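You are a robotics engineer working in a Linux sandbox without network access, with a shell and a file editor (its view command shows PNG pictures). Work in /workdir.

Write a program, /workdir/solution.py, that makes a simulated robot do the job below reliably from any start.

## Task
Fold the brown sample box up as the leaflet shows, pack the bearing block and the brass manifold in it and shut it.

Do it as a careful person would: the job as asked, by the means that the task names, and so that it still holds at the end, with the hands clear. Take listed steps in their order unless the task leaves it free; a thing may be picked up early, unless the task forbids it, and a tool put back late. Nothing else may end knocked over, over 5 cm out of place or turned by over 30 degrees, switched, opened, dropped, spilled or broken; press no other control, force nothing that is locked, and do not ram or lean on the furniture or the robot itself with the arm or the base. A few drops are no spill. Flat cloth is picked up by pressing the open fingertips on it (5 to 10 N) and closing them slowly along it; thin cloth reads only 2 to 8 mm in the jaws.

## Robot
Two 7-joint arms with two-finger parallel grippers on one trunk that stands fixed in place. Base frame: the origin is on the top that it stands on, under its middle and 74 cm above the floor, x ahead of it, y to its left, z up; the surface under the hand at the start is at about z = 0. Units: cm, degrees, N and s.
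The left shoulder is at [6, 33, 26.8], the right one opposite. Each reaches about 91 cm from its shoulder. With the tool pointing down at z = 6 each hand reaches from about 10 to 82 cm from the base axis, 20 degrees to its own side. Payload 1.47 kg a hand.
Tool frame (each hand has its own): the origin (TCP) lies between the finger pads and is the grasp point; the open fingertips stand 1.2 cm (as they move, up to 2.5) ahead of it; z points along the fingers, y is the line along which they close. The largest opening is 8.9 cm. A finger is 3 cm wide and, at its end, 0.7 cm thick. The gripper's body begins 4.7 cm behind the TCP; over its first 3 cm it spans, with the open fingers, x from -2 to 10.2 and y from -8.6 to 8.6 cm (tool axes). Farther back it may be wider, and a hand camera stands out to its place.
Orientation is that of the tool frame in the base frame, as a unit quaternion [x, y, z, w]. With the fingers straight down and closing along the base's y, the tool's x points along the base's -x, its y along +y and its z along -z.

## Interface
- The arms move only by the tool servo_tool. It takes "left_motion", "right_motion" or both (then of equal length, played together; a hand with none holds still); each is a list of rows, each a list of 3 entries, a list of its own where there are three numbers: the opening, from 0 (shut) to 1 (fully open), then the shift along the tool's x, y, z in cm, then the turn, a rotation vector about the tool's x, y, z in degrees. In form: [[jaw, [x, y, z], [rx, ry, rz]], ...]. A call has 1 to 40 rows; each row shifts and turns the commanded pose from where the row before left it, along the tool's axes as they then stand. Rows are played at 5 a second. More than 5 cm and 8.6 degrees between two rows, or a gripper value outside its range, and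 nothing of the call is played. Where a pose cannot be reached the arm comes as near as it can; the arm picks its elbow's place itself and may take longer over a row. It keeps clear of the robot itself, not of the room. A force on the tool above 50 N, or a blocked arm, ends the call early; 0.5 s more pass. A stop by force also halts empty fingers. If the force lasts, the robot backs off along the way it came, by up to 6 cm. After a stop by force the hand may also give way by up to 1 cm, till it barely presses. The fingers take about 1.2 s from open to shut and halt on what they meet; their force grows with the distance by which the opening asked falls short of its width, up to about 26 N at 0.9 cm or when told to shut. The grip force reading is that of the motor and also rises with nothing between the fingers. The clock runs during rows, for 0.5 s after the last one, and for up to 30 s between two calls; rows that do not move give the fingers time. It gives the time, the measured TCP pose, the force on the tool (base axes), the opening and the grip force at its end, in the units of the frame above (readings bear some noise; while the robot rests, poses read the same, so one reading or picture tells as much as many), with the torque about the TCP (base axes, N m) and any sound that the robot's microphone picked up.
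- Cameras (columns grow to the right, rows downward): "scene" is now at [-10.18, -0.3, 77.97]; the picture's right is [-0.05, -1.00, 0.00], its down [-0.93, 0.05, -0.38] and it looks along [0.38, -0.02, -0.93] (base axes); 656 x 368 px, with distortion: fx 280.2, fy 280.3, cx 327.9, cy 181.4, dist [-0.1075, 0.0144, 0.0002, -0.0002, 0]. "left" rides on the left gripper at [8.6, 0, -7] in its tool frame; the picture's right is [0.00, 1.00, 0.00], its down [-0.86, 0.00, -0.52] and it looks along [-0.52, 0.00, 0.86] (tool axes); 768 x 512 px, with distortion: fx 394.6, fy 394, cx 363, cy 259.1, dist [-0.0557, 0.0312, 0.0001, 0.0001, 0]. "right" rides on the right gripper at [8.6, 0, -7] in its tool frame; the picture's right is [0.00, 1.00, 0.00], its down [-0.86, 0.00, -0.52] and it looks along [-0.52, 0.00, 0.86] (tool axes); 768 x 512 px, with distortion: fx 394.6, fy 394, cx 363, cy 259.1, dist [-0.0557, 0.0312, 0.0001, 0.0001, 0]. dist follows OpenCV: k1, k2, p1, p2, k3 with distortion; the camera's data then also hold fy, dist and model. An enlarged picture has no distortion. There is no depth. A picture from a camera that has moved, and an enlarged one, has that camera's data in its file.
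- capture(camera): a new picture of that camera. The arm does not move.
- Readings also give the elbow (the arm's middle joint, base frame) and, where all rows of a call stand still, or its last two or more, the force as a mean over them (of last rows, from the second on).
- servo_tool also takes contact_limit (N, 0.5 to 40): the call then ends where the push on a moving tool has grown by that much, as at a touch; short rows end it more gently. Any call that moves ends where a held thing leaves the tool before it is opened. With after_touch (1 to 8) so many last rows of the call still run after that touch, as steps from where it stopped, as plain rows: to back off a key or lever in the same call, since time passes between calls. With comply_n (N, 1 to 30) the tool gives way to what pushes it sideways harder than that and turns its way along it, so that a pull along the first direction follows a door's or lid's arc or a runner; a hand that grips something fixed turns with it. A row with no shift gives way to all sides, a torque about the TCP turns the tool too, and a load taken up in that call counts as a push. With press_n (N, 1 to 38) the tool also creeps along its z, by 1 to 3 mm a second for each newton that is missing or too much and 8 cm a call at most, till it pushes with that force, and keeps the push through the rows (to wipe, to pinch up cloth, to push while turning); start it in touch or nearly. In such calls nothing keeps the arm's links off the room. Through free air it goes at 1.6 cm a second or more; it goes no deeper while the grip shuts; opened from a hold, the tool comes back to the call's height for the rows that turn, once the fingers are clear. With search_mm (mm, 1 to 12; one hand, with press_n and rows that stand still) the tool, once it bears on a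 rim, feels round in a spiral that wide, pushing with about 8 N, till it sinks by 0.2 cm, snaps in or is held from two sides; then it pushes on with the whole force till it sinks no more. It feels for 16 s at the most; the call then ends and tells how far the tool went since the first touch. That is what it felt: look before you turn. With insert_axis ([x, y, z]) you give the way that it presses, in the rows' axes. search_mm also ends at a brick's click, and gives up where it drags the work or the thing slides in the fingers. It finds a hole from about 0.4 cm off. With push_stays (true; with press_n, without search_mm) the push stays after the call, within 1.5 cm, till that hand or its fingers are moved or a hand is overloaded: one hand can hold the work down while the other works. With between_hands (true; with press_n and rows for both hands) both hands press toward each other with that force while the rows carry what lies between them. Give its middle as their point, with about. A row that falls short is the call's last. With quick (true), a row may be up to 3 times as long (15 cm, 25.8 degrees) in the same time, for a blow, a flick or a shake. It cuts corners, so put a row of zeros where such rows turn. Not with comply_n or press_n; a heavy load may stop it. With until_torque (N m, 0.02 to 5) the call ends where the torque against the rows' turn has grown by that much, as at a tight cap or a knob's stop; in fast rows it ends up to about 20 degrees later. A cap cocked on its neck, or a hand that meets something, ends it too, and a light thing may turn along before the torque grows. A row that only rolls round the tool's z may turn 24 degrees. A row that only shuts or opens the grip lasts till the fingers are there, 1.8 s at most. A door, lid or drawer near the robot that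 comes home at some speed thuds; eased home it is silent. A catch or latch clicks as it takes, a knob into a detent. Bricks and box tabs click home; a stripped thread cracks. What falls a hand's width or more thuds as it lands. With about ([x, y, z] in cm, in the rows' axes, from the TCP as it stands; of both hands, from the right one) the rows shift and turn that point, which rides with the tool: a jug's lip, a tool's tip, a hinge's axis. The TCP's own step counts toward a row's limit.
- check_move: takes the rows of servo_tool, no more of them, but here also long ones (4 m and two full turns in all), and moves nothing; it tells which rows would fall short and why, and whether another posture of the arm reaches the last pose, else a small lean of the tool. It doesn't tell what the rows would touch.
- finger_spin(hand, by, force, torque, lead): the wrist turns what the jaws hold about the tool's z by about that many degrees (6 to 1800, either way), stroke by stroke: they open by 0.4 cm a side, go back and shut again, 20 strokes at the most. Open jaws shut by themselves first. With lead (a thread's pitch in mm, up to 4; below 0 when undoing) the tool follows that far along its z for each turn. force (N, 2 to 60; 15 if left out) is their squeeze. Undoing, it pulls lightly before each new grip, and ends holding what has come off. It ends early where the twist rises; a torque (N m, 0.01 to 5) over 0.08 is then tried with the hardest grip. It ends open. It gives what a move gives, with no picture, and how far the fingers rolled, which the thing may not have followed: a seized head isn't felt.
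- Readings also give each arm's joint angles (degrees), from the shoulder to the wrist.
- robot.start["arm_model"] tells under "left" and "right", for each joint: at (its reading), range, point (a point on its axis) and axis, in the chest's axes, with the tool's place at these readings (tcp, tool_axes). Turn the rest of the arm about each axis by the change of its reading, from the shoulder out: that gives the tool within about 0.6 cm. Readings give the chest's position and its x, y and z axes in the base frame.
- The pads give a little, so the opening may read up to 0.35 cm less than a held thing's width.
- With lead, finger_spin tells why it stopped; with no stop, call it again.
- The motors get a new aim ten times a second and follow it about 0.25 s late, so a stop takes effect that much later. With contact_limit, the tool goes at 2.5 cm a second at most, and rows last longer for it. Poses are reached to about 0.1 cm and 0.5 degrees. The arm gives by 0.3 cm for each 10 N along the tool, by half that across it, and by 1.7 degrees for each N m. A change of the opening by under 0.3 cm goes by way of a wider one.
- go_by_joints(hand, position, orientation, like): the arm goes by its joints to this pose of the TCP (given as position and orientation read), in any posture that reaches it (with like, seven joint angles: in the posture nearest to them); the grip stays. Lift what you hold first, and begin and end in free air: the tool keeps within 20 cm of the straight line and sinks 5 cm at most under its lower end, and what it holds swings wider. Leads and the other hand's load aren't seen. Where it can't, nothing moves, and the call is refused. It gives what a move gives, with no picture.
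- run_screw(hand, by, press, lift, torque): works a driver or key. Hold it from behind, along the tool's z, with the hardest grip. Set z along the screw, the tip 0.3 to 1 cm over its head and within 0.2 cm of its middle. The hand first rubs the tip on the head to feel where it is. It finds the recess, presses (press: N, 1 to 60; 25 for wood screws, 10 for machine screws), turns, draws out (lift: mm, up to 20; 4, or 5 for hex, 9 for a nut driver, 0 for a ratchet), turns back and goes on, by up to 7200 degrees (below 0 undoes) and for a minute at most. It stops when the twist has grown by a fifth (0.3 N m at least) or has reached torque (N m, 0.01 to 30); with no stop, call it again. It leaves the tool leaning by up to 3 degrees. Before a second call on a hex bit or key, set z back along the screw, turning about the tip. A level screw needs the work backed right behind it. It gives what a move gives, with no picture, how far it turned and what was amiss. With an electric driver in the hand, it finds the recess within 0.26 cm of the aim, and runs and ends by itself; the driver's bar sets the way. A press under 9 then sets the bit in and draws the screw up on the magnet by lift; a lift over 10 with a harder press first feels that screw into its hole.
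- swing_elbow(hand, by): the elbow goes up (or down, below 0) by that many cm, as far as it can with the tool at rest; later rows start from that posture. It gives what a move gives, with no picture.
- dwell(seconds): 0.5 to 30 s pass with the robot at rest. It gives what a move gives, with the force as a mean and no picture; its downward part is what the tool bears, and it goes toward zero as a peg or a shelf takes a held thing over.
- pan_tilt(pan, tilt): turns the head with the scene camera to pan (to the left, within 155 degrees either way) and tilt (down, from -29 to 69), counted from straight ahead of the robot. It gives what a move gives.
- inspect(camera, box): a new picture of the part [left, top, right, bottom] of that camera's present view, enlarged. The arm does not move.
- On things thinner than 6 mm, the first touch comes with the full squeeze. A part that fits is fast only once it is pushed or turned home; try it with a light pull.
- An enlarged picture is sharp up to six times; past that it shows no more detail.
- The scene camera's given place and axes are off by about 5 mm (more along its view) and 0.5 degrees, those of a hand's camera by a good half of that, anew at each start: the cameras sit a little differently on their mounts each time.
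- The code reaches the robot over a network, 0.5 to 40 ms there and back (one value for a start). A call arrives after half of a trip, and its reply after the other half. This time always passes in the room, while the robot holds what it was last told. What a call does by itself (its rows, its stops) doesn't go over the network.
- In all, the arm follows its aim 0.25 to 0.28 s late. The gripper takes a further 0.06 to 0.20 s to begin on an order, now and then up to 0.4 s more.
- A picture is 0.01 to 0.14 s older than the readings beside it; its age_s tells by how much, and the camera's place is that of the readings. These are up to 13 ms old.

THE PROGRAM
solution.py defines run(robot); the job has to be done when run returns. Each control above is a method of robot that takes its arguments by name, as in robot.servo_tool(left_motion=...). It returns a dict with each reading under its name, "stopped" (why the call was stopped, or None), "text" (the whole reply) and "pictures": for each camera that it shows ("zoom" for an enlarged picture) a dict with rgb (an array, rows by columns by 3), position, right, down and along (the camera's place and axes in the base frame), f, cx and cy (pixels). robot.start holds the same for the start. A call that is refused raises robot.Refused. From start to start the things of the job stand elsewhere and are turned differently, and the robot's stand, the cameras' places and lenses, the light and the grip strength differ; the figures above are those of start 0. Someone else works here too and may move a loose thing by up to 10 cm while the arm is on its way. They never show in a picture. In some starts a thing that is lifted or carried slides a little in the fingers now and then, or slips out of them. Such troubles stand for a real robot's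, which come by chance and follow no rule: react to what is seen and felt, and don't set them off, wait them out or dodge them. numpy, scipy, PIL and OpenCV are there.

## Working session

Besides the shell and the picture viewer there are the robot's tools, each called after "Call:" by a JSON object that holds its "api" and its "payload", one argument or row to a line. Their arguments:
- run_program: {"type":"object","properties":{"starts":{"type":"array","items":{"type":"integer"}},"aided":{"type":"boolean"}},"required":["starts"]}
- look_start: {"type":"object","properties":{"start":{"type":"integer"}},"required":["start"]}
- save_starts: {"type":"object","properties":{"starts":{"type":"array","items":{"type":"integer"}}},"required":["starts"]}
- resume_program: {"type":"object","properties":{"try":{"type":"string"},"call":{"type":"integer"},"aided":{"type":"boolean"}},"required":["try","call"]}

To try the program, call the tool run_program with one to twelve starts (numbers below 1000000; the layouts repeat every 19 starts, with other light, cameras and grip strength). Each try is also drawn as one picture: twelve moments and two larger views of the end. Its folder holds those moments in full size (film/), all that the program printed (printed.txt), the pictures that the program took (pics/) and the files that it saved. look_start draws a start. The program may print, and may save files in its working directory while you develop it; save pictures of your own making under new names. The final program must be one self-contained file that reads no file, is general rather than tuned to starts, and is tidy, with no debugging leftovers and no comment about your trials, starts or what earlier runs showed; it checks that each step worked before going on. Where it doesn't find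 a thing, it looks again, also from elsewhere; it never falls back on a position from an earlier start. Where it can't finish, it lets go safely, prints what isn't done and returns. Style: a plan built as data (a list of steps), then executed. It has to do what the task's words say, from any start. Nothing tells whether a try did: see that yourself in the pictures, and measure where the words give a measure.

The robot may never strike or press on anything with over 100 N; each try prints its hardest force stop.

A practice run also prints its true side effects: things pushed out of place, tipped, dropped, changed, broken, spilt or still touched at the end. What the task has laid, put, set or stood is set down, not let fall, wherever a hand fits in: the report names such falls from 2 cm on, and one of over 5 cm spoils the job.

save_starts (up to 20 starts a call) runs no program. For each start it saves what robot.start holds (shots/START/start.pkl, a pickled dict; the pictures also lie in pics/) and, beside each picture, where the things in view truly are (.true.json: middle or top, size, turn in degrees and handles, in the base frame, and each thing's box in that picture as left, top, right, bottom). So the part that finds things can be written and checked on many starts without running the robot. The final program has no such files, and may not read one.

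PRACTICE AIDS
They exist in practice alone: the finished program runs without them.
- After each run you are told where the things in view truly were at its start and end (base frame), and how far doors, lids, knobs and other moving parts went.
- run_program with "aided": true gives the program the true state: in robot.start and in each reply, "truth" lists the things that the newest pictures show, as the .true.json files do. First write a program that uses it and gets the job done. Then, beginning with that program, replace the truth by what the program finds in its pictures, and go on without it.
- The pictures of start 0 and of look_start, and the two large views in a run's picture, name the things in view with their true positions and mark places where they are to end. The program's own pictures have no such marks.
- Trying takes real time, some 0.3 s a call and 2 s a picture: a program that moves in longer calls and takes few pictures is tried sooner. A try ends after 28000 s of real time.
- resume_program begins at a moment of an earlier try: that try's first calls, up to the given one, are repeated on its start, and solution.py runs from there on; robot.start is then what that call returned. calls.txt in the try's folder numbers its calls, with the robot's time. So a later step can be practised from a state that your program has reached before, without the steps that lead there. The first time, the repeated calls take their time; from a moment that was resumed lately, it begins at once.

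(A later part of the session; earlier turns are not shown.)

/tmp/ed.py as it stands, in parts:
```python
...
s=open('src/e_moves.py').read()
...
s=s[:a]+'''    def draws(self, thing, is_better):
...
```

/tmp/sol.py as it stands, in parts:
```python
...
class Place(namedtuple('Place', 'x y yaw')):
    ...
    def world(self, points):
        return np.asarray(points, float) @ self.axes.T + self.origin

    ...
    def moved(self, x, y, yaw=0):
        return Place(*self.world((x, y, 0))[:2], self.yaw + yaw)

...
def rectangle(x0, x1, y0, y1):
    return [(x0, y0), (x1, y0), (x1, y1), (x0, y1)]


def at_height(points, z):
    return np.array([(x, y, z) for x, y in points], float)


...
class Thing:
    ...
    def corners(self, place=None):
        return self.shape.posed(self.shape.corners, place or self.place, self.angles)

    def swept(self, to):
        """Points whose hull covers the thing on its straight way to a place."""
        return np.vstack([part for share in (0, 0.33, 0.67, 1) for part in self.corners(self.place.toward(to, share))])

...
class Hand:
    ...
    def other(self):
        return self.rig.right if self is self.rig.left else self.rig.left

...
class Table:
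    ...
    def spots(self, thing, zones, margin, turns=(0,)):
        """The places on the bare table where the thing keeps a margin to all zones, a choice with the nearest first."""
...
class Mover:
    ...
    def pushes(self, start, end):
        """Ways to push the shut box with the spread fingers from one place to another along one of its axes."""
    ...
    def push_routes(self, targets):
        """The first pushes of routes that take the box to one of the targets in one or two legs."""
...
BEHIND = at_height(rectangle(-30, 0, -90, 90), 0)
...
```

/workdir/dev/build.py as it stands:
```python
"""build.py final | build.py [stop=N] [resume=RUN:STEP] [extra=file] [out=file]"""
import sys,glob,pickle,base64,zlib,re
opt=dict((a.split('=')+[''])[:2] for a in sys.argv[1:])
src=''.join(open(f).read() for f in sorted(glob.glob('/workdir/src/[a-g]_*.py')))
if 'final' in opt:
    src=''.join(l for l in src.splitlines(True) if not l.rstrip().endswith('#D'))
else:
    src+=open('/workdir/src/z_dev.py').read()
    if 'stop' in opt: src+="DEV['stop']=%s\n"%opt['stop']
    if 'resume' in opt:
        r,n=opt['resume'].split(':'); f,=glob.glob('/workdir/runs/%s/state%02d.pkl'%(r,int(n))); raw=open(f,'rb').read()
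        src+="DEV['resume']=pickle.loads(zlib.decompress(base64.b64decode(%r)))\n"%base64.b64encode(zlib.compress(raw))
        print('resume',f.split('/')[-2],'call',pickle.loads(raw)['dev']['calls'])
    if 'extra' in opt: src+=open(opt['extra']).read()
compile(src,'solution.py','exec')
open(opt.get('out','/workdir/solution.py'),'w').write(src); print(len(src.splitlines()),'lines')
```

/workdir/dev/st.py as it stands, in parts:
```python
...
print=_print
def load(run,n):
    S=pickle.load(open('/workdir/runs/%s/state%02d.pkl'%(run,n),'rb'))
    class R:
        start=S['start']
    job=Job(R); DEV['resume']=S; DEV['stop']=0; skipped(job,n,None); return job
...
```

```bash
cd /workdir && cat src/b_vision.py; cat dev/st.py; cat dev/lg.sh
```

```text
# ---------------------------------------------------------------- the things

Panel = namedtuple('Panel', 'outline parent hinge out', defaults=[None, (0, 0), 0])


class Shape:
    """Flat convex panels of one colour. Each hinges on its parent and lies toward the azimuth out when flat."""

    def __init__(self, colour, panels, low, high, grain, period=360):
        self.colour, self.panels, self.grain, self.period = colour, panels, grain, period
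        self.corners, self.rims, self.within, self.without = {}, {}, {}, {}
        for name, panel in panels.items():
            self.corners[name] = np.vstack([at_height(panel.outline, z) for z in (low, high)])
            ends = at_height(panel.outline, 0)
            rim = [(a + part * (b - a), unit(b - a)) for a, b in zip(ends, np.roll(ends, 1, axis=0))
                   for part in np.linspace(0, 1, int(np.linalg.norm(b - a) / (0.7 * grain)) + 2)[1:-1]]
            points, along = np.array(rim).transpose(1, 0, 2)
            self.rims[name] = np.stack([points + low * Z, points + high * Z, points + low * Z + 0.1 * along], axis=1)
            outward = np.cross(along, Z)
            outward *= grain * np.sign(((points - ends.mean(axis=0)) * outward).sum(axis=1, keepdims=True))
            self.within[name] = np.vstack([points - outward + z * Z for z in (low, high)])
            self.without[name] = np.vstack([points + 1.3 * outward + z * Z for z in (low, high)])
        for name, points in self.without.items():
            self.without[name] = points[~footprint(self.corners.values(), points, grain / 2)]

    def posed(self, parts, place, angles):
        """Points given for each flat panel, where they lie with the hinges at these angles."""
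        frames = {None: (place.axes, place.origin)}
        for name, panel in self.panels.items():
            R, shift = frames[panel.parent]
            if angles.get(name):
                hinge, swing = np.r_[panel.hinge, CARD / 2], turn(heading(panel.out - 90), angles[name])
                R, shift = R @ swing, shift + R @ (hinge - swing @ hinge)
            frames[name] = R, shift
        return [parts[name] @ frames[name][0].T + frames[name][1] for name in parts]


class Thing:
    """A shape where it was last seen; home is where it was first found, and lost whether it may since have gone elsewhere.

    A thing that has fallen from the fingers may lie on its side, which is another shape.
    """

    def __init__(self, name, shape, angles=(), place=None, on_side=None):
        self.name, self.shape, self.angles = name, shape, dict(angles)
        self.place = self.home = place
        self.ways_up = [shape, on_side] if on_side else [shape]
        self.lost = self.fallen = False

    @property
    def height(self):
        return np.vstack(self.corners(BASE))[:, 2].max()

    def corners(self, place=None):
        return self.shape.posed(self.shape.corners, place or self.place, self.angles)

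    def swept(self, to):
        """Points whose hull covers the thing on its straight way to a place."""
        return np.vstack([part for share in (0, 0.33, 0.67, 1) for part in self.corners(self.place.toward(to, share))])

    def rim(self, place=None, angles=None):
        return np.vstack(self.shape.posed(self.shape.rims, place or self.place, angles or self.angles))


def blank_panels():
    panels = {
        'bottom': Panel(rectangle(-8.65, 8.65, -8.15, 8.15), None, (0, 8.15), -90),
        'front': Panel(rectangle(-8.45, 8.45, -13.7, -8.15), 'bottom', (0, -8.15), -90),
        'strip': Panel(rectangle(-8.35, 8.35, -14.4, -13.7), 'front', (0, -13.7), -90),
        'inner': Panel([(-7.95, -19.6), (7.95, -19.6), (8.3, -14.4), (-8.3, -14.4)], 'strip', (0, -14.4), -90),
        'back': Panel(rectangle(-8.1, 8.1, 8.15, 13.7), None, (0, 8.15), 90),
        'lid': Panel(rectangle(-8.2, 8.2, 13.7, 28.9), 'back', (0, 13.7), 90),
        'flap': Panel([(-7.55, 28.9), (7.55, 28.9), (6.4, 33.4), (-6.4, 33.4)], 'lid', (0, 28.9), 90)}
    ear = np.array([(8.8, 7.85), (13.75, 7.85), (13.75, 12), (12.75, 13.9), (8.8, 13.9)])
    wing = np.array([(8.2, 14.4), (10.2, 15.3), (11.9, 17.3), (12.65, 19.5), (12.65, 26.4), (8.2, 28.1)])
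    for side, s in (('far', 1), ('near', -1)):
        panels[f'{side} wall'] = Panel(rectangle(8.65 * s, 13.9 * s, -8.1, 8.1), 'bottom', (8.65 * s, 0), 90 - 90 * s)
        panels[f'{side} tab'] = Panel(rectangle(3.1 * s, 6.3 * s, -19.9, -17.5), 'inner')
        panels[f'{side} wing'] = Panel(wing * (s, 1), 'lid', (8.2 * s, 0), 90 - 90 * s)
        for end, e in (('back', 1), ('front', -1)):
            panels[f'{side} {end} ear'] = Panel(ear * (s, e), f'{side} wall', (0, 7.85 * e), 90 * e)
    return panels


def brick(colour, length, width, low, high, grain=0.5):
    return Shape(colour, {'body': Panel(rectangle(-length / 2, length / 2, -width / 2, width / 2))}, low, high, grain, 180)


CARD = 0.3
AGREED = 0.7                     # share of a silhouette that has to agree with the views
BLANK = Shape('card', blank_panels(), 0, CARD, 1.1)
BLOCK, BLOCK_ON_SIDE = brick('pale', 8.4, 4.4, 0, 1.7), brick('pale', 8.4, 1.7, 0, 4.4)
MANIFOLD, MANIFOLD_ON_SIDE = brick('pale', 6.0, 3.2, 0, 1.7), brick('pale', 6.0, 1.7, 0, 3.2)
STAPLER = brick('red', 13.8, 3.4, 3.4, 4.9, 0.6)
RAIL = brick('blue', 1.0, 100, 0, 8, 1.0)
LEAFLET = Shape('pale', {'foot': Panel(rectangle(-9.5, 9.7, -21, 21)),
                         'board': Panel(rectangle(-9.5, 21, -21, 21), 'foot', (-9.5, 0))}, 0, CARD, 1.4)
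POST = brick('pale', 10, 9, 0, 70, 5)
FOOT = Shape('pale', {'body': Panel([7 * heading(azimuth)[:2] for azimuth in range(0, 360, 45)])}, 0, 20, 3)


# ---------------------------------------------------------------- seeing

def ramp(value, zero, one):
    return np.clip((value - zero) / (one - zero), 0, 1)


def sample(image, pixels):
    u, v = (np.float32(np.atleast_2d(pixels[..., i])) for i in (0, 1))
    return cv2.remap(image, u, v, cv2.INTER_LINEAR).reshape(pixels.shape[:-1])


class Camera:
    """What is learnt of a camera: the table's tint in it, and how it sits on its mount (shift and turn)."""

    def __init__(self, name):
        self.name, self.tint, self.mount = name, None, np.zeros(6)
        self.trust = 0.2 if name == 'scene' else 1.0

    def slack(self, shape):
        """How far an edge may lie from where it is expected."""
        return 0.25 if self.mount.any() else max(0.25, 0.55 * shape.grain)


class View:
    """One picture. For each colour, its score is 1 where that shows, -1 on its background and 0 where neither does."""

    def __init__(self, camera, picture):
        self.camera, self.position = camera, np.array(picture['position'])
        self.axes = np.column_stack([picture['right'], picture['down'], picture['along']])
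        self.focal, self.centre = np.array([picture['f'], picture['fy']]), np.array([picture['cx'], picture['cy']])
        self.distortion = picture['dist'][:2]
        rgb = cv2.GaussianBlur(np.float32(picture['rgb']), (0, 0), 0.7)
        logs, light = np.log(rgb + 4), rgb[..., 1]
        tints = logs[..., ::2] - logs[..., 1:2]
        if camera.tint is None:
            camera.tint = self.table_tint(tints)
        red, blue = np.float32(tints - camera.tint).transpose(2, 0, 1)
        lit = ramp(rgb.max(axis=2), 35, 50)
        ground = lit * ramp(np.hypot(np.maximum(red, 0), blue), 0.13, 0.05)
        table = ground * ramp(red, -0.14, -0.08)
        brownish = lit * ramp(np.abs(blue + 0.55 * np.maximum(red, 0) + 0.03), 0.16, 0.11) * ramp(light, 240, 220)
        glare = ramp(light / (np.vdot(light, table) + 1e4) * (table.sum() + 70), 1.5, 1.7)
        crimson = lit * ramp(red, 0.5, 0.7) * ramp(blue, -0.3, -0.2)
        steel = lit * ramp(blue - 0.7 * red, 0.06, 0.12) * ramp(blue, 0.05, 0.1)
        others = np.maximum.reduce([ground, brownish * (1 - glare), crimson, steel])
        self.scores = {'card': brownish * (2 * ramp(red, 0.05, 0.29) - 1), 'red': 2 * crimson - 1, 'blue': steel - ground,
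                       'pale': ramp(light, 45, 70) * (1 - others) - others, 'table': table}

    def table_tint(self, tints):
        """The table is the greenest of the large surfaces before the robot."""
        pixels = self.project(grid_of(5, 50, -35, 45, 1))
        seen = np.dstack([sample(tints[..., i].copy(), pixels) for i in (0, 1)])
        seen = seen[(seen[..., 0] > -0.58) & (seen[..., 0] < -0.1)]
        tint = np.median(seen[np.abs(seen[:, 0] - np.percentile(seen[:, 0], 25)) < 0.05], axis=0)
        return np.median(seen[np.linalg.norm(seen - tint, axis=1) < 0.08], axis=0)

    def project(self, points, mount=None):
        mount = self.camera.mount if mount is None else mount
        local = (points - self.position) @ (self.axes @ Rotation.from_rotvec(np.radians(mount[3:])).as_matrix()) - mount[:3]
        flat = np.clip(local[..., :2] / np.maximum(local[..., 2:], 0.5), -4, 4)
        radius = np.minimum((flat ** 2).sum(axis=-1, keepdims=True), 2.5)
        return flat * (1 + radius * (self.distortion[0] + radius * self.distortion[1])) * self.focal + self.centre

    def cover(self, rims):
        """Which pixels these panels would fill."""
        mask = np.zeros(self.scores['card'].shape, np.float32)
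        for rim in rims:
            cv2.fillConvexPoly(mask, cv2.convexHull(np.int32(16 * self.project(rim.reshape(-1, 3)))), 1, shift=4)
        return mask

    def silhouette(self, thing, angles=None):
        shape, angles = thing.shape, angles or thing.angles
        rims = shape.posed(shape.rims, thing.place, angles)
        corners = shape.posed(shape.corners, thing.place, angles)
        return self.cover(np.vstack([rim[:, :2].reshape(-1, 3), ends]) for rim, ends in zip(rims, corners))

    def edges(self, thing, reach):
        """For the points of the thing's rim that lie on its silhouette, the edge found within reach of each."""
        rim = thing.rim()
        size = (rim[:, 0] - self.position) @ self.axes[:, 2] / self.focal[0]
        slit = 2 * int(np.clip(0.45 / np.median(size), 1, 10)) + 1
        mask = cv2.morphologyEx(self.silhouette(thing), cv2.MORPH_CLOSE, np.ones((slit, slit)))
        low, high, ahead = self.project(rim).transpose(1, 0, 2)
        normal = (ahead - low)[:, ::-1] * (1, -1)
        normal /= np.linalg.norm(normal, axis=1, keepdims=True) + 1e-9
        middle, spare = (low + high) / 2, np.abs(((high - low) * normal).sum(axis=1, keepdims=True)) / 2 + 2
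        outward = sample(mask, middle - spare * normal) - sample(mask, middle + spare * normal)
        normal *= np.sign(outward)[:, None]
        face = np.int32(((high - low) * normal).sum(axis=1) > 0)
        pixel = np.where(face[:, None], high, low)
        inside = ((pixel > 6) & (pixel < np.array(mask.shape[::-1]) - 6)).all(axis=1)
        index = np.flatnonzero((np.abs(outward) > 0.9) & inside)
        if len(index) == 0:
            return Edges(index, index, np.zeros((0, 2)), np.zeros((0, 2)), np.zeros(0), 0, 0)
        face, pixel, normal, size = face[index], pixel[index], normal[index], size[index]
        span = int(np.clip(reach / np.median(size), 2, 50))
        steps = np.arange(-span - 3, span + 4)
        profile = sample(self.scores[thing.shape.colour], pixel[:, None] + steps[:, None] * normal[:, None])
        window = np.lib.stride_tricks.sliding_window_view(profile, 7, axis=1)
        step = window[..., :2].mean(axis=2) - window[..., 5:].mean(axis=2)
        best = (step - 0.4 * np.abs(steps[3:-3]) / span).argmax(axis=1)
        rows = np.arange(len(index))
        offset = best - span + window[rows, best, 1:6].sum(axis=1) / 2
        found = step[rows, best] > 1.3
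        right = found & (np.abs(offset) * size < self.camera.slack(thing.shape) + size)
        wrong = ~right & ((profile[:, 0] < -0.5) | (profile[:, -1] > 0.5))
        return Edges(index[found], face[found], (pixel + offset[:, None] * normal)[found], normal[found],
                     size[found], right.sum(), wrong.sum())


Edges = namedtuple('Edges', 'index face pixel normal size right wrong')


def fit(thing, views, hinges=(), cameras=(), reaches=(1.5, 0.8, 0.4)):
    """Lays the thing's silhouette on the edges in the views by its place, these hinges and these cameras' mounts.

    Returns the share of the silhouette that agrees with the views, 0 if too little of it shows.
    """
    def unpack(values):
        mounts = dict(zip(cameras, values[3 + len(hinges):].reshape(-1, 6)))
        return Place(*values[:3]), {**thing.angles, **dict(zip(hinges, values[3:]))}, mounts

    def misses(values):
        place, angles, mounts = unpack(values)
        rim = thing.rim(place, angles)
        return np.concatenate([(values - prior) * stiffness] + [
            ((view.project(rim[e.index, e.face], mounts.get(view.camera)) - e.pixel) * e.normal).sum(axis=1)
            * e.size * view.camera.trust for view, e in zip(views, edges)])

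    values = np.concatenate([thing.place, [thing.angles.get(name, 0) for name in hinges]] + [c.mount for c in cameras])
    stiffness = np.r_[0.05, 0.05, 0.02, np.full(len(hinges), 0.004), np.full(6 * len(cameras), 0.3)]
    prior = np.r_[values[:3 + len(hinges)], np.zeros(6 * len(cameras))]
    for reach in reaches:
        edges = [view.edges(thing, reach) for view in views]
        values = least_squares(misses, values, loss='soft_l1', f_scale=0.08, x_scale=0.05 / np.minimum(stiffness, 0.05), max_nfev=6).x
        values[3:3 + len(hinges)] = values[3:3 + len(hinges)].clip(-25, 120)
        thing.place, thing.angles, mounts = unpack(values)
        for camera, mount in mounts.items():
            camera.mount = mount
    edges = [view.edges(thing, view.camera.slack(thing.shape) + 0.15) for view in views]
    right, wrong = (sum(getattr(e, count) * view.camera.trust for view, e in zip(views, edges)) for count in ('right', 'wrong'))
    return right / (right + wrong) if sum(e.right for e in edges) >= min(30, 0.4 * len(thing.rim())) else 0


def guess_angles(thing, views, changes):
    """Makes that change of the hinges' angles, if any, with which the silhouette covers the thing's colour best."""
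    def cover(angles):
        return (sum(np.vdot(view.silhouette(thing, angles), view.scores[thing.shape.colour]) for view in views)
                - 2 * sum(abs(angle - thing.angles.get(hinge, 0)) for hinge, angle in angles.items()))
    thing.angles = max([{**thing.angles, **change} for change in ({}, *changes)], key=cover)


def search(thing, views, area, yaws, hidden=()):
    """The likeliest places in the area (x0, x1, y0, y1): a view shows the thing's colour there and its background around."""
    shape = thing.shape
    body, ring = (np.vstack(shape.posed(points, BASE, thing.angles)) for points in (shape.within, shape.without))
    pick = np.random.default_rng(0).permutation
    body, ring = pick(body)[:80], pick(ring)[:80]
    points, weights = np.vstack([body, ring]), np.r_[np.full(len(body), 1 / len(body)), np.full(len(ring), -1 / len(ring))]
    levels, pitch = np.round(points[:, 2].clip(0) / 0.85) * 0.85, shape.grain
    pad = int(np.linalg.norm(points, axis=1).max() / pitch) + 2
    grid = grid_of(area[0] - pad * pitch, area[1] + pad * pitch, area[2] - pad * pitch, area[3] + pad * pitch, pitch)
    rows, columns = np.array(grid.shape[:2]) - 2 * pad
    found = []
    for view in views:
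        score = view.scores[shape.colour].copy()
        for other in hidden:
            score[cv2.dilate(view.silhouette(other), np.ones((5, 5))) > 0] = 0
        plans = {z: sample(score, view.project(grid + z * Z)) for z in set(levels)}
        for yaw in yaws:
            total = np.zeros((rows, columns), np.float32)
            cells = np.int32(np.round(Place(0, 0, yaw).world(points)[:, :2] / pitch)) + pad
            for (i, j), z, weight in zip(cells, levels, np.float32(weights)):
                total += weight * plans[z][i:i + rows, j:j + columns]
            i, j = np.unravel_index(total.argmax(), total.shape)
            found.append((total[i, j] + 0.2 * view.camera.trust, Place(*grid[i + pad, j + pad, :2], yaw), view))
    best = []
    for score, place, view in sorted(found, key=lambda entry: -entry[0]):
        if score > 0.6 and not any(view is seen_in and place.near(other, 3, 20) for _, other, seen_in in best):
            best.append((score, place, view))
    return best[:5]


def find(thing, views, area, yaws, hidden=(), hinges=()):
    """Searches for the thing and fits it. Returns whether it was found; if not, it stays where it was."""
    yaw, angles, fits = (thing.place or BASE).yaw, thing.angles, [(0, thing.shape, thing.place, thing.angles)]
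    for shape in thing.ways_up if thing.fallen else [thing.shape]:
        thing.shape, thing.angles = shape, angles
        for score, place, view in search(thing, views, area, yaws, hidden):
            thing.place, thing.angles = place._replace(yaw=yaw + wrap(place.yaw - yaw, shape.period)), angles
            share = fit(thing, [view], hinges, reaches=shape.grain * np.array([2.5, 2, 1.5, 0.8]))
            if share > AGREED:
                fits.append((share + score / 2, shape, thing.place, thing.angles))
                if thing.fallen: log('      way', thing.ways_up.index(shape), view.camera.name, '%.2f %.2f' % (share, score), np.array(thing.place))  #D
    merit, thing.shape, thing.place, thing.angles = max(fits, key=lambda entry: entry[0])
    return merit > 0


"""Loads a state of a run into a Job without a robot."""
import os,sys
os.makedirs('/tmp/dry',exist_ok=True); os.chdir('/tmp/dry')
exec(open('/tmp/sol.py').read())
print=_print
def load(run,n):
    S=pickle.load(open('/workdir/runs/%s/state%02d.pkl'%(run,n),'rb'))
    class R:
        start=S['start']
    job=Job(R); DEV['resume']=S; DEV['stop']=0; skipped(job,n,None); return job
def view(job,run,k):
    f='/workdir/runs/%s/p%02d'%(run,k); d=pickle.load(open(f+'.pkl','rb')); d['rgb']=cv2.imread(f+'.png')[...,::-1]
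    return View(job.table.cameras[d['camera']],d)
# lg.sh RUN FROMSTEP [TOSTEP] [width]
awk -v a="$2" -v b="${3:-99}" '/== [0-9]+ /{for(i=1;i<=NF;i++) if($i=="==") n=$(i+1)} n+0>=a && n+0<=b' /workdir/runs/$1/log.txt | sed -E 's/; the commanded pose.*//; s/ \(the readings are.*//; s/array//g; s/ +/ /g; s/\[ /[/g; s/ \]/]/g; s/the force on the tool/F/' | cut -c1-${4:-150}
```

View /workdir/runs/089_start44/film.png

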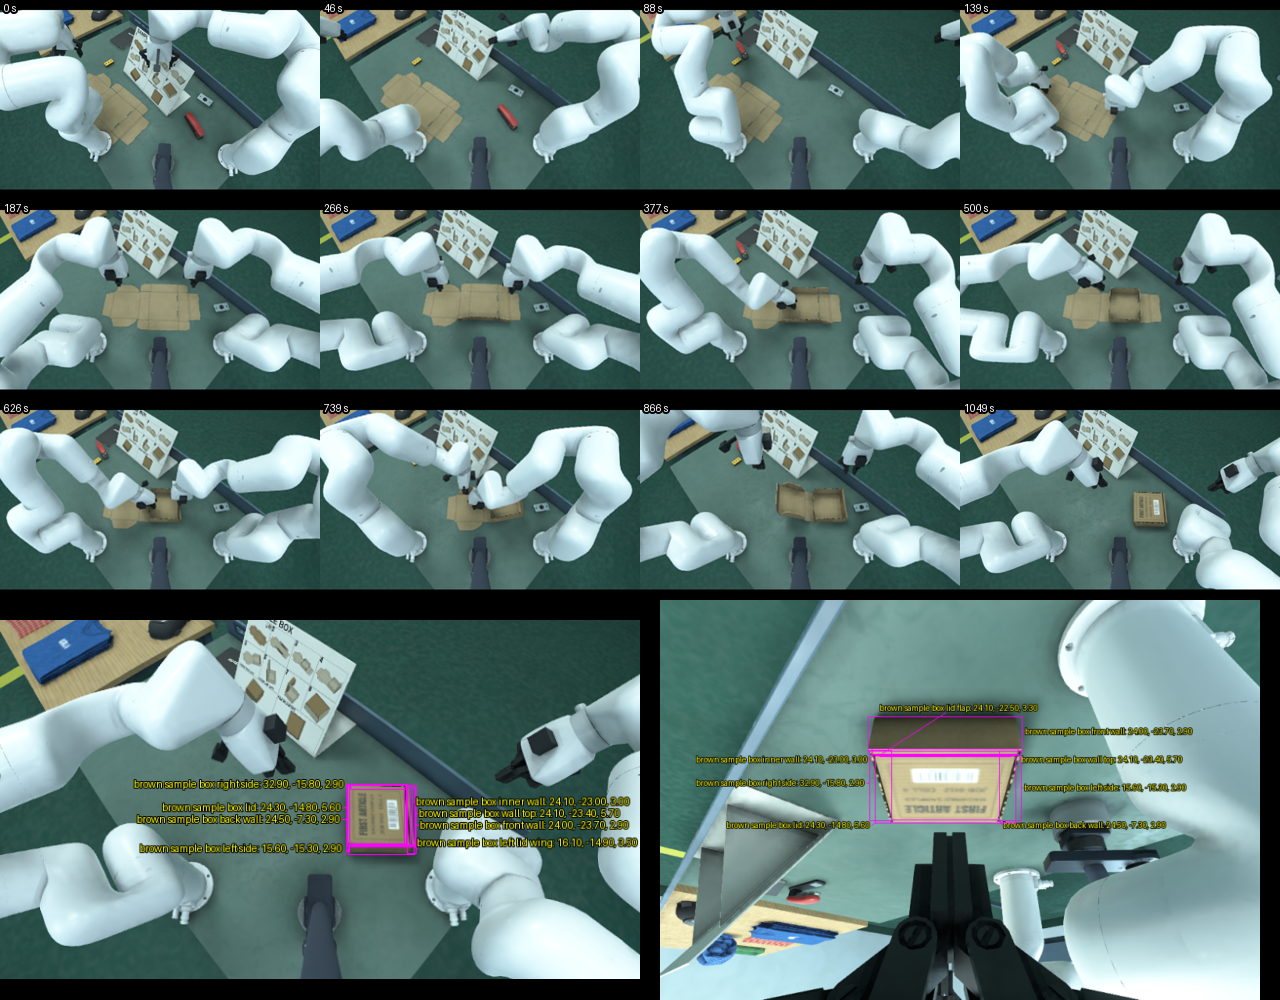

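```bash
cd /workdir && sh dev/lg.sh 089_start44 0 2 | grep -v 'bear \|elbow' | head -40; sh dev/lg.sh 089_start44 22 23 | tail -22; echo; sh dev/lg.sh 089_start41 21 22 | grep -v 'bear \|elbow' | head -70
```

```text
 0 == 0 look over the table call 0 real 0
 5 by joints right [44. 8. 6. 78. -1. 93. -130.] [-29. -62. -4. 134. 13. 81. -30.]
 12 by joints left [-51. -18. 21. 105. 6. 91. 149.] [-29. -62. -4. 134. 13. 81. -30.]
 23 <5> leaflet (45.7 9.2 -42.9) err -0.38 0.05 0.1 
 23 <5> rail (38.4 -33.6 -44.9) 
 23 <5> box (24.6 29.7 -35.3) err -0.05 0.05 0.7 
 23 <5> stapler (19.9 -14.4 32.6) 
 23 <5> bearing block (36.9 -21.3 55.1) err 0.22 -0.43 0.1 
 23 <5> manifold (58.4 42.2 -41.2) err -0.39 0.24 -0.2 
 23 == 1 move the leaflet away call 21 real 38
 23 leaflet to [67.4 10.13 -44.94] 44.471316845505605
 23 slide right [3.5 -20. 22.67] [-0.35 0.71 -0.61] [0.35 0.71 0.61] [67.4 10.13 -44.94]
 37 <6> leaflet (45.7 9.2 -43.0) err -0.37 0.06 -0.0 sh 0.95
 47 >> stopped in row 2 (right hand): F changed by as much as was asked
 50 <7> leaflet (66.6 10.0 -44.8) err -0.36 0.12 0.2 sh 0.92
 55 == 2 clear the work area call 39 real 73
 63 by joints left [-28. -29. -14. 126. 16. 59. -47.] [74. 4. -0. 89. 0. 87. 106.]
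 68 <8> stapler (20.1 -14.5 31.7) err -0.10 -0.02 -0.3 sh 1.00
 68 carry stapler 0 left [68. 40. 32.61] [6, 6, 6, 6, 6, 6, 6, 6, 6, 6, 6, 6, 6, 6, 6, 6, 6, 6, 6, 6, 6, 6, 6, 6, 6, 6, 6, 6, 6, 6, 6] z [0. 0. -1.]
 85 >> stopped in row 9 (left hand): F changed by as much as was asked
 85 set l tip [67.98 40.05 0.22] err [0. 0. 0.] F [-1 0 -1] w 3.8 [1 44 -10 88 9 49 20]
 88 <9> stapler (68.1 40.1 32.3) err -0.01 -0.04 0.3 sh 1.00
 92 by joints left [-4. 49. -10. 20. 8. 111. 24.] [-53. -28. 5. 125. 28. 64. -57.]
 102 <10> bearing block (36.9 -20.9 55.3) err 0.20 -0.05 0.3 sh 1.00
 102 carry bearing block 0 right [26. -34. 100.05] [6, 6, 6, 6, 6, 6, 6, 6] z [-0.06 0.34 -0.94]
 113 >> stopped in row 9 (right hand): F changed by as much as was asked
 113 set r tip [25.92 -33.2 0.65] err [0. 0. 0.] F [0 1 1] w 4.41 [7 -22 -29 176 12 34 -130]
 115 <11> bearing block (26.2 -33.9 100.2) err 0.15 0.19 0.2 sh 1.00
 1046 elbow l tip [27.82 -2.59 19.68] err [0.02 0.05 -0.05] F [1 0 0] w 8.53 [80 -25 -27 147 4 38 49]
 1049 [116l] fl=87 l=92
 1049 <117> box (24.2 -15.6 -1.6) err -0.06 -0.12 0.4 b=90 fl=88 l=107 sh 1.00
 1049 <117> box (24.2 -15.6 -1.6) err -0.06 -0.12 0.4 sh 1.00
 1049 == 23 push the box aside call 567 real 1668
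 1049 TROUBLE found no way to push the box aside
 1049 l tip [0.06 22.07 24.92] err [0.03 -0.07 -0.08] F [0 0 0] w 0.01 [51 -47 -8 155 15 56 126]
 1049 r tip [-0.24 -21.85 25.05] err [-0.14 0. 0.05] F [-1 0 1] w 0.0 [-35 -50 -6 150 15 96 53]
 1049 TROUBLE found no way to push the box aside
 1049 l tip [0.06 22.07 24.92] err [0.03 -0.07 -0.08] F [0 0 0] w 0.01 [51 -47 -8 155 15 56 126]
 1049 r tip [-0.24 -21.85 25.05] err [-0.14 0. 0.05] F [-1 0 1] w 0.0 [-35 -50 -6 150 15 96 53]
 1049 TROUBLE found no way to push the box aside
 1049 l tip [0.06 22.07 24.92] err [0.03 -0.07 -0.08] F [0 0 0] w 0.01 [51 -47 -8 155 15 56 126]
 1049 r tip [-0.24 -21.85 25.05] err [-0.14 0. 0.05] F [-1 0 1] w 0.0 [-35 -50 -6 150 15 96 53]
 1049 TROUBLE found no way to push the box aside
 1049 l tip [0.06 22.07 24.92] err [0.03 -0.07 -0.08] F [0 0 0] w 0.01 [51 -47 -8 155 15 56 126]
 1049 r tip [-0.24 -21.85 25.05] err [-0.14 0. 0.05] F [-1 0 1] w 0.0 [-35 -50 -6 150 15 96 53]
 1049 TROUBLE found no way to push the box aside
 1049 l tip [0.06 22.07 24.92] err [0.03 -0.07 -0.08] F [0 0 0] w 0.01 [51 -47 -8 155 15 56 126]
 1049 r tip [-0.24 -21.85 25.05] err [-0.14 0. 0.05] F [-1 0 1] w 0.0 [-35 -50 -6 150 15 96 53]
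 1049 PRINT Not done: push the box aside; put back what was moved; take the hands away.
 1049 END call 567 real 1798

 934 == 21 pack the manifold call 529 real 1555
 945 <131> manifold (30.4 41.8 -27.0) err 0.20 0.04 0.0 sh 1.00
 945 carry manifold 0 left [21.37 -16.59 91.59] [6, 6, 6, 6, 6, 6, 6, 6, 11, 15, 15, 15, 15, 15, 15, 15, 15, 15, 15, 11, 11, 11, 11, 11, 11, 11, 11, 1
 957 STAGED drop manifold 8 20 20
 961 TROUBLE staged
 961 l tip [7.77 19.95 20.02] err [-0.23 -0.04 -0.13] F [0 0 0] w 0.02 [-35 -50 66 129 46 81 102]
 961 r tip [15.55 -41.86 37.44] err [0.06 0.09 -0.02] F [0 0 0] w 0.03 [-1 -36 -33 126 -3 58 -33]
 965 by joints left [27. -17. 17. 111. 5. 86. 135.] [-29. -62. -4. 134. 13. 81. -30.]
 972 true bearing block 3.4 -0.8 1.2 90
 972 true brass manifold 2.6 25.7 1.2 -158
 972 way 0 scene 1.00 1.67 [26.71 9.49 23.16]
 972 way 0 left 1.00 1.40 [26.84 9.37 22.54]
 972 way 0 left 1.00 1.21 [26.84 9.37 22.06]
 972 way 0 scene 1.00 1.21 [26.7 9.49 24.37]
 972 way 0 left 1.00 1.08 [26.84 9.37 22.68]
 972 way 1 left 0.78 1.02 [27.14 9.56 20.44]
 972 way 1 left 0.78 0.87 [27.16 9.56 23.87]
 972 way 1 scene 0.92 0.87 [26.27 9.4 46.69]
 972 <134> manifold (26.7 9.5 23.2) err 0.01 0.19 1.2 
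 973 by joints left [-27. -62. -4. 134. 12. 81. -29.] [46. -40. 1. 128. 1. 92. 138.]
 982 [135l] fg=82 b=0
 982 <136> box (24.9 -16.8 -1.0) err -0.06 0.03 -0.0 b=-0 sh 0.95
 982 <136> box (24.9 -16.8 -1.1) err -0.05 0.05 -0.1 sh 0.95
 988 by joints left [42. -41. 3. 128. 2. 92. 136.] [39. -27. -1. 119. 17. 97. -118.]
 995 true bearing block 3.4 -0.4 1.2 90
 995 true brass manifold 1.3 26.1 1.2 -158
 995 way 0 left 1.00 1.99 [26.5 9.26 21.95]
 995 way 0 left 1.00 1.47 [26.5 9.26 21.99]
 995 way 0 left 1.00 1.45 [26.5 9.26 21.84]
 995 way 0 left 1.00 1.04 [26.5 9.26 21.79]
 995 way 1 left 0.96 1.41 [31.61 3.75 -7.69]
 995 way 1 left 0.81 1.15 [31.62 3.65 0.41]
 995 <137> manifold (26.5 9.3 21.9) err -0.20 -0.04 -0.1 sh 1.00
 1003 carry manifold 0 left [21.45 -16.69 88.93] [6, 6, 6, 6, 6, 11, 11, 11, 11, 11, 11, 11, 6] z [0. 0. -1.]
 1013 set l tip [21.53 -19.09 0.66] err [0.13 -0. 0.21] F [0 0 1] w 3.19 [-55 -51 120 107 54 56 128]
 1016 true brass manifold -3.4 0.2 1.2 -91
 1016 <138> manifold (21.5 -16.6 89.6) err 0.00 -0.12 0.6 sh 1.00
 1016 == 22 shut the box call 572 real 1656
 1024 by joints left [-76. -18. 140. 75. 11. 91. 155.] [44. -38. 1. 127. 0. 91. 134.]
 1029 <140> box (24.9 -17.1 -1.1) err -0.05 -0.26 -0.1 b=14 l=-19 sh 0.95
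 1029 <140> box (24.9 -17.1 -1.1) err -0.05 -0.26 -0.1 sh 0.95
 1047 swung l tip [2.51 2.46 8.6] err [0.06 -0. 0.05] F [0 0 0] w 0.0 [175 -24 -115 134 -29 19 80]
 1047 swung r tip [2.45 -11. 3.74] err [0. -0.02 -0.14] F [0 1 0] w 0.03 [10 -17 -38 171 38 49 -56]
 1054 [141r] fbe=86
 1054 true bearing block 3.4 -0.1 1.2 90
 1054 true brass manifold -3.5 0.5 1.2 -91
 1057 tucked l tip [2.39 4.11 5.66] err [-0.06 0.12 -0.01] F [0 0 0] w 8.89 [176 -28 -126 141 -53 -2 94]
 1057 tucked r tip [2.43 -6.61 6.54] err [-0.02 -0.04 0.07] F [0 0 0] w 0.03 [10 -41 -4 178 26 43 -11]
 1060 lowered l tip [2.5 4.04 4.9] err [0.06 0.08 0.03] F [0 0 0] w 8.58 [175 -31 -119 135 -47 16 92]
 1060 lowered r tip [2.5 -6.95 6.62] err [0.04 0.04 0.09] F [0 0 0] w 0.03 [9 -40 -10 178 27 44 -18]
 1067 pressed l tip [2.51 4.04 4.9] err [0.07 0.08 0.03] F [0 0 0] w 8.58 [175 -31 -119 135 -47 16 92]
 1067 pressed r tip [2.43 -5.02 6.] err [-0.03 -0.13 0.08] F [0 0 0] w 0.03 [13 -38 -1 178 30 40 -10]
 1080 <148> box (25.0 -16.9 -1.4) err -0.05 -0.11 -0.4 fl=88 l=-16 sh 0.98
 1080 <148> box (25.0 -16.9 -1.6) err -0.04 -0.10 -0.6 b=21 l=-25 sh 0.96
 1080 TROUBLE the lid has not stayed shut
 1080 l tip [-0.27 21.91 24.9] err [-0.06 0.07 -0.1] F [-1 -1 0] w 0.0 [57 -45 -11 154 12 53 131]
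 1080 r tip [0.15 -22.12 25.05] err [-0.05 0.03 0.05] F [-1 0 0] w 0.03 [-31 -46 -10 147 13 93 53]
 1084 true bearing block 3.3 -0.2 1.2 90
 1084 true brass manifold -3.5 0.3 1.2 -91
 1084 <150> box (24.9 -17.1 -1.5) err -0.06 -0.31 -0.5 b=24 sh 0.80
 1084 <150> box (24.9 -17.1 -1.5) err -0.06 -0.31 -0.5 sh 0.80
 1103 swung l tip [2.54 2.53 8.48] err [0.08 0.07 -0.07] F [1 -1 0] w 0.0 [175 -24 -115 134 -29 19 79]
 1103 swung r tip [2.52 -11.01 3.92] err [0.06 -0.03 0.04] F [0 -1 0] w 0.03 [27 -27 -61 172 21 44 -43]
 1110 true bearing block 3.4 0.0 1.2 90
 1110 true brass manifold -3.5 0.5 1.2 -91
 1114 tucked l tip [2.43 4.15 5.53] err [-0.03 0.15 -0.14] F [0 0 0] w 8.81 [175 -29 -125 141 -54 -1 94]
 1114 tucked r tip [2.44 -6.69 6.65] err [-0.02 -0.12 0.18] F [0 0 0] w 0.03 [19 -44 -18 179 12 41 -2]
 1116 lowered l tip [2.46 4.18 4.78] err [-0.01 0.22 -0.09] F [0 0 0] w 8.55 [176 -31 -119 135 -48 16 92]
 1116 lowered r tip [2.36 -6.98 6.62] err [-0.09 0.01 0.09] F [0 0 0] w 0.03 [18 -43 -24 179 13 42 -9]
 1123 pressed l tip [2.47 4.19 4.78] err [0. 0.23 -0.09] F [0 0 0] w 8.55 [176 -31 -119 135 -48 16 92]
```

```bash
cd /workdir && python dev/build.py out=/tmp/sol.py >/dev/null && cat > /tmp/t1.py <<'E'
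exec(open('/workdir/dev/st.py').read())
job=load('089_start44',23); table=job.table; box=job.box; m=job.mover
print(box.place, box.angles, [t.name for t in job.set_aside])
table.block.place = table.manifold.place = None
with_fingers = at_height(rectangle(-8.5, 8.5, -4.5, 4.5), 0)
needed = [thing.swept(thing.home) if thing is table.leaflet else thing.home.world(with_fingers) for thing in job.set_aside]
others = [np.vstack(other.corners()) for other in (table.leaflet, table.rail, table.stapler, *table.stand)]
sp=table.spots(box, [*needed, *others, BEHIND], 1.5)
print([tuple(np.round(s[:2])) for s in sp])
for d in ((0,20),(0,10),(-8,0),(5,0),(0,-5)):
    end=box.place.moved(*d)
    print(d,[(o[1][0].name[0], round(float(o[0]),1)) for o in m.pushes(box.place,end)])
t=_time.time()
print([round(float(r),1) for r,_ in m.push_routes(sp)], _time.time()-t)
E
python /tmp/t1.py
```

```text
Place(x=np.float64(24.24181699225847), y=np.float64(-15.62318179772239), yaw=np.float64(-1.638194382247399)) {'near wall': 90, 'bottom': 0, 'back': 88, 'far wall': 90, 'far back ear': 90, 'far front ear': 90, 'near front ear': 90, 'near back ear': 90, 'front': 90, 'strip': 90, 'inner': 90, 'far wing': np.float64(93.32106448326924), 'near wing': np.float64(92.58232461819853), 'flap': 88, 'lid': 92} ['leaflet', 'stapler']
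[(np.int64(16), np.int64(12)), (np.int64(20), np.int64(16)), (np.int64(10), np.int64(14)), (np.int64(24), np.int64(20)), (np.int64(28), np.int64(24)), (np.int64(24), np.int64(28)), (np.int64(30), np.int64(30)), (np.int64(24), np.int64(34)), (np.int64(34), np.int64(34)), (np.int64(28), np.int64(38)), (np.int64(38), np.int64(38)), (np.int64(32), np.int64(42)), (np.int64(42), np.int64(42)), (np.int64(48), np.int64(42)), (np.int64(36), np.int64(46)), (np.int64(42), np.int64(48)), (np.int64(48), np.int64(48)), (np.int64(36), np.int64(52)), (np.int64(42), np.int64(54)), (np.int64(54), np.int64(50)), (np.int64(48), np.int64(54)), (np.int64(58), np.int64(54)), (np.int64(44), np.int64(60)), (np.int64(52), np.int64(58)), (np.int64(64), np.int64(56)), (np.int64(58), np.int64(60)), (np.int64(48), np.int64(64)), (np.int64(70), np.int64(56)), (np.int64(54), np.int64(64)), (np.int64(64), np.int64(62))]
(0, 20) [('r', -inf), ('r', -inf), ('l', -inf), ('l', -inf), ('r', -inf), ('r', -inf), ('l', -inf), ('l', -inf), ('r', -inf), ('r', -inf), ('l', -1.7), ('l', -1.7)]
(0, 10) [('r', -inf), ('r', -inf), ('l', -inf), ('l', -inf), ('r', -inf), ('r', -inf), ('l', -inf), ('l', -inf), ('r', -inf), ('r', -inf), ('l', -1.7), ('l', -1.7)]
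(-8, 0) [('r', 1.6), ('r', 1.6), ('l', 1.6), ('l', 1.6), ('r', 1.6), ('r', 1.6), ('l', 1.6), ('l', 1.6), ('r', 0.9), ('r', 1.1), ('l', 0.9), ('l', 1.1)]
(5, 0) [('r', -inf), ('r', -inf), ('l', -2.4), ('l', -2.4), ('r', -inf), ('r', -inf), ('l', -4.2), ('l', -4.2), ('r', -inf), ('r', -inf), ('l', -1.7), ('l', -1.7)]
(0, -5) [('r', 1.3), ('r', 1.3), ('l', 1.3), ('l', 1.3), ('r', 1.9), ('r', 1.9), ('l', 1.9), ('l', 1.9), ('r', 0.9), ('r', 1.1), ('l', 0.9), ('l', 1.1)]
[-1.7, -7.5, -1.7, -5.5, -1.7, -1.7, -2.7, -6.2, -1.7, -inf, -inf, -inf, -1.7, -inf, -inf, -inf, -1.7, -inf, -inf, -inf, -inf, -1.7, -inf, -inf, -inf, -1.7, -inf, -inf, -inf, -1.7, -inf, -inf, -inf, -inf, -inf, -inf, -inf, -inf, -inf, -inf, -inf, -inf] 26.650060653686523
```

```bash
cd /workdir && for r in 61 47 52 54 55; do echo "-- $r"; sh dev/lg.sh 089_start$r 23 23 | grep -v 'bear \|elbow' | head -12; done; grep -l "push l\|push r" runs/08*/log.txt | head -30
```

```text
-- 61
 1095 == 23 push the box aside call 619 real 1737
 1095 push right [14. -16. 0.84] [-1. -0.01 0.] [0. 0. -1.]
 1097 by joints left [48. -49. -2. 140. 16. 71. 135.] [-53. -28. 5. 125. 28. 64. -57.]
 1103 by joints right [1. -52. -25. 132. 5. 104. 76.] [32. -26. -1. 119. -0. 87. -150.]
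 1115 true bearing block 3.1 -0.5 1.2 91
 1115 true brass manifold -3.5 2.1 1.9 -89
 1115 <143> box (13.8 -16.2 0.3) err -0.08 0.06 -0.7 l=92 sh 1.00
-- 47
 1002 == 23 push the box aside call 560 real 1608
 1002 push right [22. -16. 0.63] [-1. -0.01 0.] [0. 0. -1.]
 1004 by joints left [41. -44. 0. 137. 20. 71. 128.] [-53. -28. 5. 125. 28. 64. -57.]
 1010 by joints right [-56. -41. 9. 128. 23. 111. 44.] [30. -22. -1. 115. -0. 87. -152.]
 1021 true bearing block 3.0 -0.4 1.2 -89
 1021 true brass manifold -3.5 -0.8 1.2 -89
 1021 <126> box (21.9 -16.5 0.6) err -0.11 0.21 -0.4 b=88 l=92 sh 1.00
-- 52
 985 == 23 push the box aside call 531 real 1594
 985 push right [26.1 -10.05 -0.26] [-0. -0.98 0.21] [-0. -0.21 -0.98]
 988 by joints left [39. -44. -0. 137. 20. 72. 126.] [-53. -28. 5. 125. 28. 64. -57.]
 994 by joints right [-54. -42. 8. 128. 23. 111. 46.] [27. -48. 1. 131. -10. 102. 116.]
 1002 true bearing block 3.2 0.3 1.2 90
 1002 true brass manifold -4.7 0.1 1.2 93
 1002 <115> box (26.2 -9.8 -0.5) err 0.01 -0.20 -0.5 b=88 l=92 sh 1.00
 1002 push right [16. -10. -0.53] [-1. 0.01 0.] [0. 0. -1.]
 1004 by joints right [30. -40. 8. 127. -5. 100. 125.] [36. -16. -1. 110. -0. 86. -144.]
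 1018 <117> box (16.0 -9.4 -0.8) err -0.01 0.03 0.2 sh 1.00
-- 54
 1089 == 23 push the box aside call 604 real 1718
 1089 push right [16. -16. 0.39] [-1. -0.01 0.] [0. 0. -1.]
 1090 by joints left [53. -47. -6. 139. 12. 69. 136.] [-53. -28. 5. 125. 28. 64. -57.]
 1097 by joints right [-33. -44. -6. 130. 16. 108. 56.] [31. -24. -1. 117. -0. 87. -151.]
 1109 true bearing block 5.1 -1.4 2.5 -96
 1109 <135> box (15.9 -15.8 0.4) err -0.10 0.46 -0.6 b=88 l=92 sh 0.98
-- 55
 955 == 23 push the box aside call 527 real 1531
 955 push right [22. -16. 0.45] [-1. -0.01 0.] [0. 0. -1.]
 957 by joints left [40. -44. -1. 137. 19. 71. 127.] [-53. -28. 5. 125. 28. 64. -57.]
 963 by joints right [-55. -41. 9. 128. 23. 111. 45.] [30. -21. -1. 115. -0. 87. -152.]
 974 true bearing block 3.0 0.2 1.2 91
 974 true brass manifold -3.6 -0.2 1.2 -89
 974 <116> box (21.9 -15.8 0.4) err -0.04 0.26 -0.6 b=88 l=92 sh 1.00
runs/086_start19/log.txt
runs/086_start22/log.txt
runs/086_start23/log.txt
runs/086_start32/log.txt
runs/086_start34/log.txt
runs/086_start44/log.txt
runs/086_start45/log.txt
runs/086_start48/log.txt
runs/087_start40/log.txt
runs/087_start50/log.txt
runs/087_start55/log.txt
runs/087_start61/log.txt
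runs/087_start64/log.txt
runs/089_start47/log.txt
runs/089_start52/log.txt
runs/089_start54/log.txt
runs/089_start55/log.txt
runs/089_start61/log.txt
```

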